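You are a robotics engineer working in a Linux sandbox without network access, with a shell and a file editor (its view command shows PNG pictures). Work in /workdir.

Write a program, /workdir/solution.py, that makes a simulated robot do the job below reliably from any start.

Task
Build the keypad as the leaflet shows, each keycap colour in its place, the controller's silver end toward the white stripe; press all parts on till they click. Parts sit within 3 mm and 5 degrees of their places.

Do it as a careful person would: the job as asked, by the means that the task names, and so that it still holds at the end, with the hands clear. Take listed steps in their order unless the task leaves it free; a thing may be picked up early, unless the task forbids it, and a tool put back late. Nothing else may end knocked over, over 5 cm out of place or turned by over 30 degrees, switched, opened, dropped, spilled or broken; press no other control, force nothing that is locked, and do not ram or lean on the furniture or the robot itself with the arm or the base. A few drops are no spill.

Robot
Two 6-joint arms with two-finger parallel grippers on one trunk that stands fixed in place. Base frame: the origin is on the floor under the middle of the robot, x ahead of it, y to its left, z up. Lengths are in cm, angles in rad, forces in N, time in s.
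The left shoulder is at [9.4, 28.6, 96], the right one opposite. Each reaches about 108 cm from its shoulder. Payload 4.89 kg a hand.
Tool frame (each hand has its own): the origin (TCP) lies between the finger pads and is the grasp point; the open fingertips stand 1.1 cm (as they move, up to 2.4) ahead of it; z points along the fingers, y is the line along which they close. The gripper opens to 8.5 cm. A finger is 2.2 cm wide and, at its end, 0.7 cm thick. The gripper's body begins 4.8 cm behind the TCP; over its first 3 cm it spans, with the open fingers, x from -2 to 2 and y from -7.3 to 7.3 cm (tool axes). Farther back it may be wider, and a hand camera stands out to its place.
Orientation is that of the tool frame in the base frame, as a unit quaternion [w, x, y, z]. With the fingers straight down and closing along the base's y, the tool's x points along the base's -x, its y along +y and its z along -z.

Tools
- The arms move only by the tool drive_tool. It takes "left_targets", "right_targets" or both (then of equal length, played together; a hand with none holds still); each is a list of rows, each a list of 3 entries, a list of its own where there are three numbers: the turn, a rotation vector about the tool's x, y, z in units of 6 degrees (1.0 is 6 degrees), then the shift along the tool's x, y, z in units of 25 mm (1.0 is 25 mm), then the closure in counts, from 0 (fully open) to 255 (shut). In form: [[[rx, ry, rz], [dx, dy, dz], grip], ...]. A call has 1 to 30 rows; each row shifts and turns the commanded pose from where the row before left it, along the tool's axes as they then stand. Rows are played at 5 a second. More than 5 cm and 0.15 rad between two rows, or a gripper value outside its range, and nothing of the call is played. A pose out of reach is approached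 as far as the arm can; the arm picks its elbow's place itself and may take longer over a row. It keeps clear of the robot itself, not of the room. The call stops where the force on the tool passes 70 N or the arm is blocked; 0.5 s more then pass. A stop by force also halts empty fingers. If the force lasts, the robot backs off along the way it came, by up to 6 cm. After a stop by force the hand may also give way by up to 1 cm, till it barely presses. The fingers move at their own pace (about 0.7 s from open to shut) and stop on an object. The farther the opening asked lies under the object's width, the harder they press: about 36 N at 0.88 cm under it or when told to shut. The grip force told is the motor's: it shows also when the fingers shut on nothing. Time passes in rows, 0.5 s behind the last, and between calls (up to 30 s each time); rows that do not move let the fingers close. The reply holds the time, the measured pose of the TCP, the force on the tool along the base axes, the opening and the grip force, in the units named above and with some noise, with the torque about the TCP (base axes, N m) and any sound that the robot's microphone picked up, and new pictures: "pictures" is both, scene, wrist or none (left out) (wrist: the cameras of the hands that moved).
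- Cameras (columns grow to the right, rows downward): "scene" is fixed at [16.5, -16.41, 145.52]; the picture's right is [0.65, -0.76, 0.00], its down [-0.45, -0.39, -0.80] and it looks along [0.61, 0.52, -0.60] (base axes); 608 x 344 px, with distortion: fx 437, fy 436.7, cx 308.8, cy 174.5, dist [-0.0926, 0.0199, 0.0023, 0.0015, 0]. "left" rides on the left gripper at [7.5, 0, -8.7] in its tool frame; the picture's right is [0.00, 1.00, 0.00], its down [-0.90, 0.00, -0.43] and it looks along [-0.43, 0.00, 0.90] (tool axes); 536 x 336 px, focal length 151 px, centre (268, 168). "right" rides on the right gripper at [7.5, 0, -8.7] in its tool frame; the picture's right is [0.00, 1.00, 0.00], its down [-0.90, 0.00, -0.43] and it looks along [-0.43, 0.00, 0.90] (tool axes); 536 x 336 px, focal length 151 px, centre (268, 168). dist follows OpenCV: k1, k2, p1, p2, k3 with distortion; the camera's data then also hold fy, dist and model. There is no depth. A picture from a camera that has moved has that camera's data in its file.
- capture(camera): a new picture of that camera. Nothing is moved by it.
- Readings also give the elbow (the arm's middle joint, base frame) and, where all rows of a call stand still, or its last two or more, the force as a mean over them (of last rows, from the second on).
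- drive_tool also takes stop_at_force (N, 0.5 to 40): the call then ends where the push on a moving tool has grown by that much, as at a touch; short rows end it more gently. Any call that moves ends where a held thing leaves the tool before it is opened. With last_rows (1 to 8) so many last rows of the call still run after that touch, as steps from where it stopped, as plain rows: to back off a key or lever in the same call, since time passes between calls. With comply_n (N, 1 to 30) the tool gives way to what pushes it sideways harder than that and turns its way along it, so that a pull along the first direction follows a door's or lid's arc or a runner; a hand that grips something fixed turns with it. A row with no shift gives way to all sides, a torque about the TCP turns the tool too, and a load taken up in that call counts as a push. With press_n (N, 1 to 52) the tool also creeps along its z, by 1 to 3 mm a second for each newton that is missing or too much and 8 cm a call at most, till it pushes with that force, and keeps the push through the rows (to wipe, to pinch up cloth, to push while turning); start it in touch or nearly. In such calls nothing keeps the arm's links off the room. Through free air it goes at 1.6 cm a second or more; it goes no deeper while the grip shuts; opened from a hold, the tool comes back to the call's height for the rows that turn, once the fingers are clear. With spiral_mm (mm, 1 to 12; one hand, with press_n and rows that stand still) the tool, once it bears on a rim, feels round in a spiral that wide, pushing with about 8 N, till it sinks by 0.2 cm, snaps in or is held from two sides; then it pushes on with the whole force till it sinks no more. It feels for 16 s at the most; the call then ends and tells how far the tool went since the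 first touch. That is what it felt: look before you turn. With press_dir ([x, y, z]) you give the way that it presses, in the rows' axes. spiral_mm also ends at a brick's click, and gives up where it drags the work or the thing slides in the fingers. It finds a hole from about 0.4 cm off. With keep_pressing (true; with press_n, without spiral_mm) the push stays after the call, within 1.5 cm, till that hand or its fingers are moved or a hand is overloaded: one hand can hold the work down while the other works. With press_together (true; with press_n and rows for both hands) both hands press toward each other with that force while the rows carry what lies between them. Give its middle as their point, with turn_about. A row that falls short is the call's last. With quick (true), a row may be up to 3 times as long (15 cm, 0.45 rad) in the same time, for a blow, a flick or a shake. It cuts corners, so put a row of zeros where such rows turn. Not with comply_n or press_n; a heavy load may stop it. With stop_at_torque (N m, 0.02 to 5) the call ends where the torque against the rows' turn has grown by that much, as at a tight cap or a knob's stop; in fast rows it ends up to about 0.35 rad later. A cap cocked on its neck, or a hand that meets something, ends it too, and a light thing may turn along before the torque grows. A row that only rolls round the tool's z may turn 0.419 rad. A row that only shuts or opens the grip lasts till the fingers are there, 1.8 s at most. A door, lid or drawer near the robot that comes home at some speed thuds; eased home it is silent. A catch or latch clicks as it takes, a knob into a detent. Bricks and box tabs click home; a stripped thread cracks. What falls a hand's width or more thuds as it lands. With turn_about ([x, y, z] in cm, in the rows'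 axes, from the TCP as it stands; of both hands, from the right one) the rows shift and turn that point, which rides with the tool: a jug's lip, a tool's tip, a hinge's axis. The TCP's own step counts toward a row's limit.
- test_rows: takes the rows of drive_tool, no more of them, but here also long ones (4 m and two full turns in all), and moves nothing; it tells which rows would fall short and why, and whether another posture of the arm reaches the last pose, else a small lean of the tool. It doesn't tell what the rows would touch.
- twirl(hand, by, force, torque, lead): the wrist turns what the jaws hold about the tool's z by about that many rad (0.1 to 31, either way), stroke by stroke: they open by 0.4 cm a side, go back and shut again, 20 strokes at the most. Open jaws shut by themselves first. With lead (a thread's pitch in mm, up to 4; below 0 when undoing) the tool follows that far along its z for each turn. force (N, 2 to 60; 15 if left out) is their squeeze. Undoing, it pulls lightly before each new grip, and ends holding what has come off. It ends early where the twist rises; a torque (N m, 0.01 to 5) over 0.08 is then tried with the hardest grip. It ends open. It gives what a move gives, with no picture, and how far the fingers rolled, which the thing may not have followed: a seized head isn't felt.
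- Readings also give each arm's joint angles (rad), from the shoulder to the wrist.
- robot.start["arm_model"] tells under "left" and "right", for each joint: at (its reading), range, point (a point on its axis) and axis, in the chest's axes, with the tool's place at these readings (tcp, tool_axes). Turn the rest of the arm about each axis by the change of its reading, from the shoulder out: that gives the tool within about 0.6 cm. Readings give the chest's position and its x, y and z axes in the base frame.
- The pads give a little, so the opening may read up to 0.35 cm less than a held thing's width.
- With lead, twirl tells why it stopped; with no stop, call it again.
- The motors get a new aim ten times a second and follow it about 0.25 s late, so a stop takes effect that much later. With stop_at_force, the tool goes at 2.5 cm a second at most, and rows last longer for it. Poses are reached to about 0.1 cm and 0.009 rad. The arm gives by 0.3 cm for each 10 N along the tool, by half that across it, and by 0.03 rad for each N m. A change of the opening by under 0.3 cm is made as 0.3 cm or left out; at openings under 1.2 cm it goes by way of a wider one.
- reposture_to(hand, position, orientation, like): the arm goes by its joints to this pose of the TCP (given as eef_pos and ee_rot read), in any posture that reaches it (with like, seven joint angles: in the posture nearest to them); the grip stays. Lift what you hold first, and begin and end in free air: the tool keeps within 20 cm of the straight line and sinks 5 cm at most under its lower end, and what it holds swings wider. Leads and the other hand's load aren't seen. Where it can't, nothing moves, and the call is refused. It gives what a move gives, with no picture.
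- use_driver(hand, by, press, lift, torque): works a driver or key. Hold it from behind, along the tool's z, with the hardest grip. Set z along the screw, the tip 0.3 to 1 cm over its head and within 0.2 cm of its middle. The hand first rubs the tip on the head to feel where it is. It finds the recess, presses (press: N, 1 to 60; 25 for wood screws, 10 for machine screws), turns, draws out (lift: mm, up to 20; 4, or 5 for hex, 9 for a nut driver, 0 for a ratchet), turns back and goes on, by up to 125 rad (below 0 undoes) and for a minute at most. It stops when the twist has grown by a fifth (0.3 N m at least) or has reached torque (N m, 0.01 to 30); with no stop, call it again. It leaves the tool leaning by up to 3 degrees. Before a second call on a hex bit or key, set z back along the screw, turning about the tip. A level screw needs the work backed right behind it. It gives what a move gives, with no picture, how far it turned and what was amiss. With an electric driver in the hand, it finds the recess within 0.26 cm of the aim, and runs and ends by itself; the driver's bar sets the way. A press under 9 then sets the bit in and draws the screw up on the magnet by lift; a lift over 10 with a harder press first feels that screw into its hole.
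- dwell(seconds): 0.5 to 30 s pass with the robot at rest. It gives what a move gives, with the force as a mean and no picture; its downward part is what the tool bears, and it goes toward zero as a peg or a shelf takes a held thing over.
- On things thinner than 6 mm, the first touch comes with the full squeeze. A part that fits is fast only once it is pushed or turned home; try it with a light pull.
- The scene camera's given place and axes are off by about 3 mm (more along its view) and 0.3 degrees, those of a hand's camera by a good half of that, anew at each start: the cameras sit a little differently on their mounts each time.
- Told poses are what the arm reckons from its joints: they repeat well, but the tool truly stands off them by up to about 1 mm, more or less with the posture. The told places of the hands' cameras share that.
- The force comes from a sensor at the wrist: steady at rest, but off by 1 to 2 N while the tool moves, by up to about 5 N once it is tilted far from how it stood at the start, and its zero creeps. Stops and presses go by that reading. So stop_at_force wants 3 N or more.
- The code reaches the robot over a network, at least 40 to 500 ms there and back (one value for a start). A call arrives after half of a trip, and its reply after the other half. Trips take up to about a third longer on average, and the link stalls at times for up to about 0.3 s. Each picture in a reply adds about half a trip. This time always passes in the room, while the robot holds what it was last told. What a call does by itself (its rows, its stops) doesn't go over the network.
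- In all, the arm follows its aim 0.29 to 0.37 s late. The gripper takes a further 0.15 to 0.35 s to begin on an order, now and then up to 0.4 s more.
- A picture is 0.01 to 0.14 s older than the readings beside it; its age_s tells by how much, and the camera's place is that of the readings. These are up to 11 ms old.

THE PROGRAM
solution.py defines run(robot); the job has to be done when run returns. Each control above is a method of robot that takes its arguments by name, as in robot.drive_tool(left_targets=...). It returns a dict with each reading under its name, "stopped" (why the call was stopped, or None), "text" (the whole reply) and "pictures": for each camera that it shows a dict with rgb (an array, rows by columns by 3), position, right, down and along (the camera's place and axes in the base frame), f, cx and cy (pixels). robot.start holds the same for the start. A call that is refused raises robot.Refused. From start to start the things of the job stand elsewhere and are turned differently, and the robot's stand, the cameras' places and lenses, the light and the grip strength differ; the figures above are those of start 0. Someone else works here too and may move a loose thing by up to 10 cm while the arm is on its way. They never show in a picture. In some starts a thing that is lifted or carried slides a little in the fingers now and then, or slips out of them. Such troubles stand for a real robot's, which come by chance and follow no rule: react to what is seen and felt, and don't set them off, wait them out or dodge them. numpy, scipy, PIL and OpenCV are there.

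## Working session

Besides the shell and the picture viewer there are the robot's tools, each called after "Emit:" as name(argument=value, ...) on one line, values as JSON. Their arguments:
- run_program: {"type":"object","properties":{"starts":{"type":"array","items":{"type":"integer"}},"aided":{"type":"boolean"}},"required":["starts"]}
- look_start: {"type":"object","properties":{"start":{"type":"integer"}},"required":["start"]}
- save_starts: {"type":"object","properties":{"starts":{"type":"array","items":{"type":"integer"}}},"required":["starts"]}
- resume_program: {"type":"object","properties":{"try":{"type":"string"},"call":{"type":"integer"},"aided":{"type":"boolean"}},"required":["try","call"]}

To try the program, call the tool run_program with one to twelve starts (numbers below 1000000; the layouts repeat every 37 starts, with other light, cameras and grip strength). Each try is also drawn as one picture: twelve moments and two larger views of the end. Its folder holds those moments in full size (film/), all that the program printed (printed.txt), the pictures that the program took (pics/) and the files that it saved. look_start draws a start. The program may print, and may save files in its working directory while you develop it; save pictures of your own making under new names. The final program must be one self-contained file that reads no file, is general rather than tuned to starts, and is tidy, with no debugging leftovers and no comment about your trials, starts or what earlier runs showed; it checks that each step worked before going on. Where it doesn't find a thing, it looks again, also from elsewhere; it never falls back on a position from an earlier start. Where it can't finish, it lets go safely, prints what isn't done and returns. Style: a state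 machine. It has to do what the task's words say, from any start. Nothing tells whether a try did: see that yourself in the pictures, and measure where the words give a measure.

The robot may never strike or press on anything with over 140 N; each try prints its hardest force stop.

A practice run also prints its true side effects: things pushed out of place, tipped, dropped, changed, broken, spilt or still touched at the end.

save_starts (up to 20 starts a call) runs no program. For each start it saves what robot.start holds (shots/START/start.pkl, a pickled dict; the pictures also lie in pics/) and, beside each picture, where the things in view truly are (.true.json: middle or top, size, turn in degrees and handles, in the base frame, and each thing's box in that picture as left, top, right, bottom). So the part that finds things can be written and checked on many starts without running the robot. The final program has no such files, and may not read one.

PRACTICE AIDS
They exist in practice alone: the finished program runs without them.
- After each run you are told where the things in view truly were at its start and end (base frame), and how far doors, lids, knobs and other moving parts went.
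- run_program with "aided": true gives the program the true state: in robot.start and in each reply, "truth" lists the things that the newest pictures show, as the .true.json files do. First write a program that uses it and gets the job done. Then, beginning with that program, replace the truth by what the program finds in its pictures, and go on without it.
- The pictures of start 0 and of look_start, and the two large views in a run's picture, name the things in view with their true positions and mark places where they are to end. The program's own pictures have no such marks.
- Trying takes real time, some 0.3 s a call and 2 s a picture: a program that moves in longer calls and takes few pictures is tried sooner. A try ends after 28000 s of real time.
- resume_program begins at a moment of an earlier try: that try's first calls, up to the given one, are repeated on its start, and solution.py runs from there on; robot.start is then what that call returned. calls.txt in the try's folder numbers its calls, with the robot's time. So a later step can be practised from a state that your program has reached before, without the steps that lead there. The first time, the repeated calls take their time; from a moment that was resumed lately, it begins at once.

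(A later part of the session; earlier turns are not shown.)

```bash
cd /workdir/tools && cat odd.py; cat ../exp/dev.py ../exp/drop.py; python odd.py 023_start33 170 90
```

```text
"""odd.py run [width] [maxlines]: the unusual lines of each start's note, one line per fetch"""
import sys,glob,re
W=int(sys.argv[2]) if len(sys.argv)>2 else 400; M=int(sys.argv[3]) if len(sys.argv)>3 else 60
for d in sorted(glob.glob(f'/workdir/runs/{sys.argv[1]}*'),key=lambda d:int(d.split('start')[-1])):
    L=open(d+'/note.txt').read().split('\n'); print('==',d.split('/')[-1],open(d+'/printed.txt').read().replace('\n',' ')[:200]); rows=[]; cur=[False,'']
    def add(t,odd=False): cur[1]+=' '+t; cur[0]|=odd
    for k,l in enumerate(L):
        l=re.sub(r'\s+',' ',l.strip()).replace('[ ','[').replace(' ]',']'); n=l.split(' ')[0]
        if m:=re.search(r'choose>APPROACH (\w+).* at \S+ \S+ (\[.*\]) (\S+)',l): rows.append(cur); cur=[False,f'{n} {m[1]}']; guess=m[2]
        elif m:=re.search(r'approach>GRIP (\[.*?\]) tilt (\d+) share (\S+) open (\w)\w+ raised (\w)\w+ (?:ERR (\[.*?\]) yaw \S+ true tilt (\S+))? ?\| direct (\w)\w+ yaw (\S+) lean (\S+) cost (\S+) spare (\S+) play (\S+)',l):
            e=f' err{m[6]}t{m[7]}' if m[6] and 0.25<max(abs(float(x)) for x in m[6][1:-1].split())<2 or m[6] and abs(int(m[2])-float(m[7]))>15 else ''
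            add(f"{m[1]} t{m[2]} s{m[3]}{' RAISED' if m[5]=='T' else ''}{e} {'D' if m[8]=='T' else 'R'} y{m[9]} l{m[10]} c{m[11]}{' narrow' if m[13]!='1.2' else ''}",m[8]!='T' or float(m[3])<0.62 or float(m[11])>3)
        elif 'approach>APPROACH' in l: add('MAKE WAY '+l.split('APPROACH')[1][:22],True)
        elif 'approach>CHOOSE' in l: add('NOT THERE '+guess,True)
        elif m:=re.search(r'(\w+) SETBACK \[(.*?)\] w (\S+)',l): add(f'!{m[1]}({m[2].split(",")[-1].strip()[1:-1].split(":")[0]} w{m[3]})',True)
        elif l.startswith('DROP'): add('DROP '+l.split(') ')[1],True)
        elif 'STOP' in l and k>3: add('<'+('touch' if 'as was asked' in l else 'slip' if 'left the tool' in l else l[:150])+'>','as was asked' not in l)
        elif m:=re.search(r'press (\d+) (\S+) .*? gap (\S+) (\S+)',l): add(f"p{m[1]}{'' if m[2]=='None' else 's'+m[2]}:{m[3]}{'*' if m[4]=='snap' else ''}",m[1]!='7' and m[4]!='snap')
        elif 'survey>' in l: add('.',True)
        elif 'carry>SET_DOWN' in l or 'insert>SET_DOWN' in l or 'insert>CARRY' in l: add(l.split(' ')[2],True)
        elif 'calibrate>' in l and 'missing {} extra {}' not in l: add(l[l.index('missing'):],True)
        elif any(w in l for w in('REFUSED','TEXT','Error','Traceback')): add(l[:150],True)
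    for r in [r for r in rows+[cur] if r[0]][:M]: print(r[1][:W].replace('. .','..'))
# ---- development wrapper (never in the final file)
import time as _time, traceback as _tb, pickle as _pk
np.set_printoptions(precision=2, suppress=True, linewidth=200)
_NAMES={'key switch':SWITCH,'controller board':CONTROLLER,'keypad screen':SCREEN,'brass knob':KNOB}
def _kind(n): return _NAMES.get(n) or CAPS.get(n.split()[0])
class _Robot:
    def __init__(s,r): s.r=r; s.start=r.start; s.Refused=r.Refused; s.truth=r.start.get('truth'); s.n=0; s.clock=0
    def capture(s,**k):
        s.n+=1; r=s.r.capture(**k); s.truth=r.get('truth'); return r
    def drive_tool(s,**k):
        s.n+=1
        try: r=s.r.drive_tool(**k)
        except s.r.Refused as e: P('   REFUSED',e); raise
        s.clock=r['clock']; st=r['stopped']
        if 'press_n' in k: P(f"   [{s.n}] press {k['press_n']} {k.get('spiral_mm')} at",np.array(r['left_eef_pos']),'gap %.2f'%s.gap(r),r.get('heard'),(st or '')[30:55],[l[41:] for l in r['text'].split('\n') if 'first touch' in l],'F',r['left_contact_force'],'w',r['left_width'])
        elif st or r.get('heard'): P(f'   [{s.n}] STOP',(st or '')[:130],r.get('heard'),r['left_eef_pos'],r['left_contact_force'])
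        odd=[l for l in r['text'].split('\n') if l and not l.startswith(('left','right','chest','clock','heard','stopped','the left tool went','truth'))]
        if odd and odd!=getattr(s,'odd',0): P('   TEXT',str(odd)[:300])
        s.odd=odd
        return r
_F=open('note.txt','w')
def P(*a): print(*a,file=_F,flush=True)
class DevJob(Job):
    looks=[]
    def look(s,tool=None):
        v=Job.look(s,tool); s.looks.append(dict(n=s.robot.n,opening=s.arm.opening,err=s.mount_error,truth=s.robot.truth,state=s.state,bench=s.bench_z,keypad=s.keypad and (s.keypad.pose.p,s.keypad.pose.yaw,[LEAFLET.index(p) for p in s.keypad.mounted]))); return v
    def terr(s,part):
        ts=[t for t in s.robot.truth or [] if _kind(t['name']) is part.kind]
        if not ts: return ''
        t=min(ts,key=lambda t:np.linalg.norm(part.middle-t['centre']))
        return f"ERR {part.middle-t['centre']} yaw {np.degrees(wrap(part.pose.yaw-np.radians(t['yaw']),part.kind.period or 1e-6)):.0f} true tilt {t['tilt']}"
    def cerr(s):
        ts=[t for t in s.robot.truth or [] if t['name']=='keypad case']
        return ts and f"CERR {s.keypad.pose.p[:2]-ts[0]['centre'][:2]} {np.degrees(wrap(s.keypad.pose.yaw-np.radians(ts[0]['yaw']))):.1f}" or ''
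    def report(s,name):
        if name in('find_case','feel_bench') and s.keypad: return f'{s.keypad.pose.p} {s.cerr()}'
        if name=='calibrate': return f"{s.mount_error*(1,1,1,57,57,57)} missing {dict(Counter(p.kind.name for p in LEAFLET)-Counter(p.kind.name for p in s.loose))} extra {dict(Counter(p.kind.name for p in s.loose)-Counter(p.kind.name for p in LEAFLET))}"
        if name=='choose' and s.part and s.to_do: return f'{s.place} {s.part.middle} {s.part.share:.2f}'
        if name=='approach':
            g=s.grasp; p=s.part
            return f"{p.middle} tilt {np.degrees(p.tilt):.0f} share {p.share:.2f} open {p.in_the_open} raised {p.raised} {s.terr(p)} "+(f"| direct {g.direct} yaw {np.degrees(hand_yaw(g.tool.R)):.0f} lean {np.degrees(hand_lean(g.tool.R)):.0f}>{np.degrees(g.release_lean):.0f} cost {g.cost:.1f} spare {g.spare:.1f} play {g.play}" if g and g.part is p else '')
        if name=='grip': return f"w {s.arm.opening} ({s.grasp.width:.2f}) f {s.arm.reading['left_finger_force']} hold {s.grasp.hold.p}"
        if name=='carry': return f"{s.cerr()} foot-seat {(s.arm.pose@s.grasp.hold).p-s.seat.p} case {s.keypad.pose.p[:2]} {s.terr(Sighting(s.place.kind,s.arm.pose@s.grasp.hold))}"
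        if name=='set_down': return f'{s.loose[-1].middle} tilt {np.degrees(s.loose[-1].tilt):.0f} yaw {np.degrees(hand_yaw(s.arm.aim.R)):.0f}'
        return ''
def _wrap(name):
    def f(s):
        s.state=name; n=s.robot.n
        try: r=getattr(Job,name)(s)
        except Setback: P(f'{n:4d} {s.robot.clock:6.1f} {name} SETBACK',[f'{x.name}:{x.lineno}' for x in _tb.extract_tb(__import__("sys").exc_info()[2])[1:]],'w',s.arm.opening); s.odd.append(name+'!'); raise
        except Exception: P('Traceback',_tb.format_exc()[-600:]); s.odd.append('EXC'); raise
        if name in('survey','set_down','push_home'): s.odd.append(name)
        P(f'{n:4d} {s.robot.clock:6.1f} {name}>{r.name}',s.report(name)); return r
    return f
for _s in State:
    if _s is not State.DONE: setattr(DevJob,_s.name.lower(),_wrap(_s.name.lower()))
def run(robot):
    job=DevJob(_Robot(robot)); job.robot.gap=lambda r:r['left_eef_pos'][2]+((job.arm.pose.R@job.grasp.hold.p)[2] if job.gripped else -TIP-job.place.kind.size[2])-job.seat.p[2]; job.odd=[]; t=_time.process_time()
    try: (HOOK(job) if 'HOOK' in globals() else None); job.run()
    except Exception: P(_tb.format_exc()); print('CRASH',_tb.format_exc()[-300:])
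    _pk.dump(job.looks,open('looks.pkl','wb')); print(f'calls {job.robot.n} cpu {_time.process_time()-t:.0f}',dict(Counter(job.odd)))

def HOOK(job):
    rng=np.random.default_rng(int(abs(job.robot.start['left_eef_pos'][0])*100)+SEED); done=set(); carry=job.carry
    def dropping():
        k=LEAFLET.index(job.place)
        if k in done or rng.random()>(RATE if k<16 else 0.8): done.add(k); return carry()
        done.add(k); mode=rng.choice(MODES); a=rng.uniform(0,6.28)
        if mode=='keypad': p=job.keypad.pose((rng.uniform(-5.5,5.5),rng.uniform(-4.8,4.8),0))
        elif mode=='seat': p=job.seat.p+rng.normal(0,0.6,3)
        elif mode=='rim': p=job.keypad.pose((rng.uniform(-6,6),rng.choice([-6.2,6.2]),0))
        elif mode=='tray': p=np.array([74.5+rng.uniform(-5,5),53.7+rng.uniform(-6,6),0])
        elif mode=='near' and job.loose: o=job.loose[rng.integers(len(job.loose))]; p=o.middle+(o.kind.radius+0.9)*np.array([np.cos(a),np.sin(a),0])
        else: p=job.arm.aim.p+rng.random()*(job.seat.p-job.arm.aim.p)
        p[0]=max(p[0],68)
        for _ in range(5):
            R=hand_axes(rng.uniform(-1,1),rng.uniform(-0.55,0.95)*rng.choice([0.15,1]))
            t=job.over(p,TRAVEL_HEIGHT+0.2,R); t=t.shifted((p-(t@job.grasp.hold)(job.place.kind.middle))*(1,1,0))
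            if reachable(t): break
        else: return carry()
        job.travel(t); job.arm.set_opening(job.arm.opening+1.5); job.gripped=0.0
        P('DROP',job.place,mode,p[:2]); raise Setback
    job.carry=dropping
== 023_start33 Not mounted: orange keycap at (-1.1, +3.8) calls 927 cpu 265 {'set_down': 14, 'survey': 46, 'grip!': 17} 
 missing {'switch': 1} extra {}
40 switch [93.66 27.24 74.87] t0 s0.83 D y7 l0>0 c0.3 DROP path [93.36 27.67]
70 switch [86.76 30.07 74.73] t102 s0.81 R y86 l12>12 c12.6
85 switch [76.57 23.84 74.73] t102 s0.90 R y1 l38>-29 c4.8
117 switch [65.53 24.63 74.87] t0 s0.87 D y30 l0>0 c0.4 DROP rim [76.04 36.6]
162 switch [68.71 34.89 74.73] t102 s0.84 err[-9.29 -5.11 -1.37]t0 R y88 l0>0 c13.0
177 switch [65.16 27.24 74.73] t102 s0.86 err[-12.84 -12.76 -1.37]t0 R y17 l56>-34 c4.6
192 switch [66.54 27.6 74.8] t140 s0.81 err[-11.46 -12.4 -1.3]t0 R y-0 l56>-34 c6.1
209 switch [65.59 26.97 74.74] t72 s0.83 err[-12.41 -13.03 -1.36]t0 R y1 l56>-16 c3.3
242 switch [63.94 62.95 74.87] t0 s0.73 D y-30 l0>0 c0.4 p7:0.13 p27:-0.03* .. .
298 orange [62.43 9.6 74.59] t0 s0.93 D y8 l0>0 c0.3 DROP rim [88.5 36.62]
309 orange [102.11 28.15 74.59] t0 s0.65 err[0.41 0.05 -0.51]t48 R y30 l-25>-25 c29.6 <touch> !grip(check w3.0)
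318 orange [102.13 28.17 74.59] t0 s0.65 err[0.43 0.07 -0.51]t46 R y-60 l-25>-25 c29.8 <touch> !grip(check w3.0)
327 orange [102.15 28.21 74.59] t0 s0.72 err[0.45 0.01 -0.51]t44 R y-147 l47>47 c30.9 <touch> !grip(check w3.0) .. .. .. ..
354 orange [102.16 28.2 74.59] t0 s0.71 err[0.46 0. -0.51]t43 R y123 l56>56 c31.1 <touch> !grip(check w3.0)
363 orange [102.16 28.22 74.59] t0 s0.72 err[0.46 0.02 -0.51]t42 R y35 l-25>-25 c32.2 <touch> !grip(check w3.0)
372 orange [102.16 28.26 74.59] t0 s0.71 err[0.36 0.06 -0.51]t40 R y-57 l-25>-25 c32.3 <touch> !grip(check w3.0) .. .. .. ..
399 orange [102.15 28.29 74.59] t0 s0.71 err[0.35 -0.01 -0.41]t38 R y128 l47>47 c33.3 <touch> !grip(check w3.0)
408 orange [102.17 28.34 74.59] t0 s0.72 err[0.37 0.04 -0.41]t36 R y-143 l47>47 c33.3 <touch> !grip(check w3.0)
417 orange [102.18 28.37 74.59] t0 s0.77 err[0.38 0.07 -0.41]t33 R y38 l-25>-25 c34.7 <touch> !grip(check w3.0) .. .. .. ..
444 orange [102.16 28.43 74.59] t0 s0.83 err[0.36 0.03 -0.41]t31 R y-51 l-25>-25 c34.7 <touch> !grip(check w2.96)
453 orange [102.17 28.43 74.59] t0 s0.87 err[0.37 0.03 -0.41]t29 R y131 l47>47 c35.8 <touch> !grip(check w3.0)
462 orange [102.13 28.42 74.59] t0 s0.88 err[0.33 0.02 -0.41]t29 R y-139 l47>47 c35.8 <touch> !grip(check w3.0) .. .. .. ..
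489 orange [102.15 28.43 74.59] t0 s0.89 err[0.35 0.03 -0.41]t29 R y-3 l-24>-24 c36.6 <touch> !grip(check w3.67)
498 orange [102.15 28.43 74.59] t0 s0.89 err[0.35 0.03 -0.41]t29 R y41 l-25>-25 c37.2 <touch> !grip(check w3.0)
507 orange [102.16 28.43 74.59] t0 s0.88 err[0.36 0.03 -0.41]t29 R y-50 l-25>-25 c37.2 <touch> !grip(check w3.0) .. .. .. .. .. .
542 orange NOT THERE [102.18 28.05 74.59]
639 controller [85.03 59.47 74.57] t0 s0.89 D y6 l0>0 c0.4 DROP path [83.57 48.32]
650 controller NOT THERE [87.09 38.7 76.89]
652 controller [79.75 46.15 74.57] t0 s0.78 R y106 l47>47 c4.1
685 screen [98.71 58.17 74.94] t0 s0.89 R y24 l-7>-7 c2.7
716 knob [82.04 19.6 74.84] t0 s0.85 D y-3 l0>0 c0.3 DROP near [104. 26.67]
746 knob [98.87 25.57 74.81] t180 s0.84 R y-1 l-34>56 c8.3 <touch>
760 knob [79.83 25.54 74.84] t0 s0.82 D y5 l0>0 c0.3 DROP rim [76.75 31.44]
775 knob [69.78 29.43 74.98] t90 s0.86 R y19 l56>-34 c3.8 <touch> !grip(check w3.28)
784 knob [69.79 29.42 74.98] t90 s0.85 R y20 l56>-34 c6.3 <touch> !grip(check w3.2)
793 knob [69.78 29.44 74.98] t90 s0.85 R y19 l20>-34 c6.4
808 knob [66.6 29.74 74.84] t0 s0.86 D y-3 l0>0 c0.3 p7:1.15 p7s4:1.12 p27s5:1.12 insert>CARRY p7:1.12 p7s4:1.10 p27s5:1.11 insert>SET_DOWN
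843 knob [82.05 23.61 74.84] t0 s0.81 D y-6 l0>0 c0.3 p7:1.18 p7s4:1.14 p27s5:1.14 insert>CARRY p7:1.13 p7s4:1.13 p27s5:1.12 insert>SET_DOWN
880 knob [82.51 23.61 74.81] t180 s0.83 R y8 l-34>56 c8.3 <touch>
894 knob [76.79 23.64 74.98] t90 s0.82 R y90 l-34>56 c4.1
```

```bash
cd /workdir/tools && python odd.py 023_start39 190 90; ls ../runs/023_start39 ../runs/023_start39/film
```

```text
== 023_start39 Not mounted: switch at (+3.3, -3.8); blue keycap at (+3.3, -3.8); knob at (+5.0, +0.0) calls 1118 cpu 263 {'survey': 38, 'set_down': 22, 'grip!': 5} 
40 switch [94.56 37.87 74.84] t0 s0.89 D y-15 l0>0 c0.4 DROP rim [85.1 40.02]
130 switch [63. 59.04 74.84] t0 s0.87 D y-40 l0>0 c0.5 DROP path [75.26 34.91] .
145 switch [75.9 32.94 76.81] t119 s0.64 RAISED err[0.7 -4.16 0.71]t0 R y41 l0>0 c10.6
160 switch [77.34 22.81 74.7] t102 s0.84 err[-5.56 -9.99 -1.4]t0 R y90 l56>-34 c5.0
195 switch [99.05 40.46 74.7] t102 s0.85 R y-56 l-16>-34 c33.4 <touch> !grip(check w2.76)
204 switch NOT THERE [99.04 40.43 74.7] .
210 switch [99.05 40.47 74.7] t102 s0.87 R y131 l29>56 c33.7 <touch> !grip(check w2.68)
219 switch [99.18 40.44 74.7] t102 s0.48 err[0.28 -0.06 -0.1]t102 R y-51 l-16>-34 c35.8 <touch> !grip(check w2.68) .. .. .. .
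242 switch NOT THERE [99.21 40.52 74.7] .. .
252 switch [99.1 40.44 74.7] t102 s0.58 R y127 l29>56 c36.2 <touch> !grip(check w2.68)
261 switch NOT THERE [99.02 40.41 74.7] ..
267 switch NOT THERE [99.27 40.42 74.71] .. .. .
281 switch NOT THERE [99.26 40.51 74.7] .
285 switch NOT THERE [99.06 40.47 74.7] .. .
293 switch NOT THERE [99.25 40.41 74.71] .. .. .
307 switch NOT THERE [98.98 40.49 74.7] ..
313 switch NOT THERE [99.29 40.67 74.71] .. ..
325 switch [99.08 40.5 74.7] t102 s0.58 R y-55 l-16>-34 c38.4 <touch> !grip(check w2.68)
334 switch NOT THERE [99.02 40.44 74.7] ..
340 switch NOT THERE [98.93 40.45 74.7] ..
346 switch NOT THERE [99.39 40.5 74.71]
346 red [95.96 26.04 74.56] t0 s0.91 R y-16 l-7>-7 c2.8
393 yellow [93.25 44.34 74.56] t0 s0.92 D y15 l0>0 c0.4 DROP rim [85.33 35.77]
404 yellow [93.09 36.83 74.8] t93 s0.88 R y33 l2>2 c7.7
419 yellow [84.91 49.72 74.8] t93 s0.87 R y-90 l-34>56 c4.6
529 screen [84.61 67.1 74.91] t0 s0.86 D y33 l0>0 c0.2 DROP near [68.82 21.06]
540 screen [74.46 17.76 74.89] t180 s0.85 R y69 l-34>56 c9.7
555 screen [67.23 15.37 75.43] t90 s0.91 R y-90 l-34>56 c3.7
605 knob [84.78 20.53 74.81] t0 s0.84 D y1 l0>0 c0.3 DROP seat [78.19 31.96]
618 knob [75.28 32.91 76.83] t171 s0.82 RAISED R y68 l0>0 c16.5
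633 knob [67.16 37.41 74.81] t0 s0.87 D y3 l0>0 c0.3 p7:1.13 p7s4:1.12 p27s5:1.10 insert>CARRY p7:1.13 p7s4:1.12 p27s5:1.11 insert>SET_DOWN
670 knob [78.51 22.54 74.81] t0 s0.87 D y-4 l0>0 c0.3 p7:1.18 p7s4:1.15 p27s5:1.15 insert>CARRY p7:1.14 p7s4:1.14 p27s5:1.16 insert>SET_DOWN <touch>
705 knob [78.12 22.63 74.81] t0 s0.86 D y-2 l0>0 c0.3 p7:1.15 p7s4:1.13 p27s5:1.10 insert>CARRY p7:1.11 p7s4:1.10 p27s5:1.10 insert>SET_DOWN
738 knob [78.59 22.58 74.81] t0 s0.86 D y-4 l0>0 c0.3 p7:1.15 p7s4:1.16 p27s5:1.14 insert>CARRY p7:1.14 p7s4:1.14 p27s5:1.14 insert>SET_DOWN
775 knob [78.59 22.51 74.81] t0 s0.86 D y-4 l0>0 c0.3 p7:1.14 p7s4:1.11 p27s5:1.11 insert>CARRY p7:1.13 p7s4:1.10 p27s5:1.12 insert>SET_DOWN
808 knob [78.56 22.59 74.81] t0 s0.86 D y-5 l0>0 c0.3 p7:1.16 p7s4:1.16 p27s5:1.14 insert>CARRY p7:1.13 p7s4:1.14 p27s5:1.14 insert>SET_DOWN
845 knob [78.62 22.51 74.81] t0 s0.87 D y-4 l0>0 c0.3 p7:1.13 p7s4:1.09 p27s5:1.07 insert>CARRY p7:1.07 p7s4:1.06 p27s5:1.05 insert>SET_DOWN
880 knob [78.23 22.6 74.81] t0 s0.87 D y-2 l0>0 c0.3 p7:1.18 p7s4:1.12 p27s5:1.09 insert>CARRY p7:1.10 p7s4:1.14 p27s5:1.09 insert>SET_DOWN
913 knob [78.5 22.48 74.81] t0 s0.87 D y-5 l0>0 c0.3 p7:1.18 p7s4:1.16 p27s5:1.15 insert>CARRY p7:1.16 p7s4:1.16 p27s5:1.16 insert>SET_DOWN
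950 knob [78.43 22.63 74.81] t0 s0.86 D y-6 l0>0 c0.3 p7:1.17 p7s4:1.13 p27s5:1.11 insert>CARRY p7:1.10 p7s4:1.12 p27s5:1.09 insert>SET_DOWN
983 knob [78.24 22.66 74.81] t0 s0.86 D y-5 l0>0 c0.3 p7:1.17 p7s4:1.14 p27s5:1.11 insert>CARRY p7:1.12 p7s4:1.14 p27s5:1.13 insert>SET_DOWN <touch>
1016 knob [78.48 22.52 74.81] t0 s0.86 D y-4 l0>0 c0.3 p7:1.15 p7s4:1.11 p27s5:1.11 insert>CARRY p7:1.11 p7s4:1.13 p27s5:1.12 insert>SET_DOWN
1051 knob [78.24 22.64 74.81] t0 s0.86 D y-3 l0>0 c0.3 p7:1.15 p7s4:1.15 p27s5:1.10 insert>CARRY p7:1.12 p7s4:1.13 p27s5:1.12 insert>SET_DOWN
1084 knob [78.84 22.58 74.81] t0 s0.86 D y-6 l0>0 c0.3 p7:1.16 p7s4:1.13 p27s5:1.13 insert>CARRY p7:1.12 p7s4:1.13 p27s5:1.15 insert>SET_DOWN
1117 knob NOT THERE [78.78 22.62 74.81]
../runs/023_start39:
calls.txt
film
film.png
looks.pkl
note.txt
pics
printed.txt
solution.py

../runs/023_start39/film:
00_0s.png
01_61s.png
02_141s.png
03_226s.png
04_450s.png
05_704s.png
06_970s.png
07_1196s.png
08_1644s.png
09_2050s.png
10_2673s.png
11_2860s.png
```

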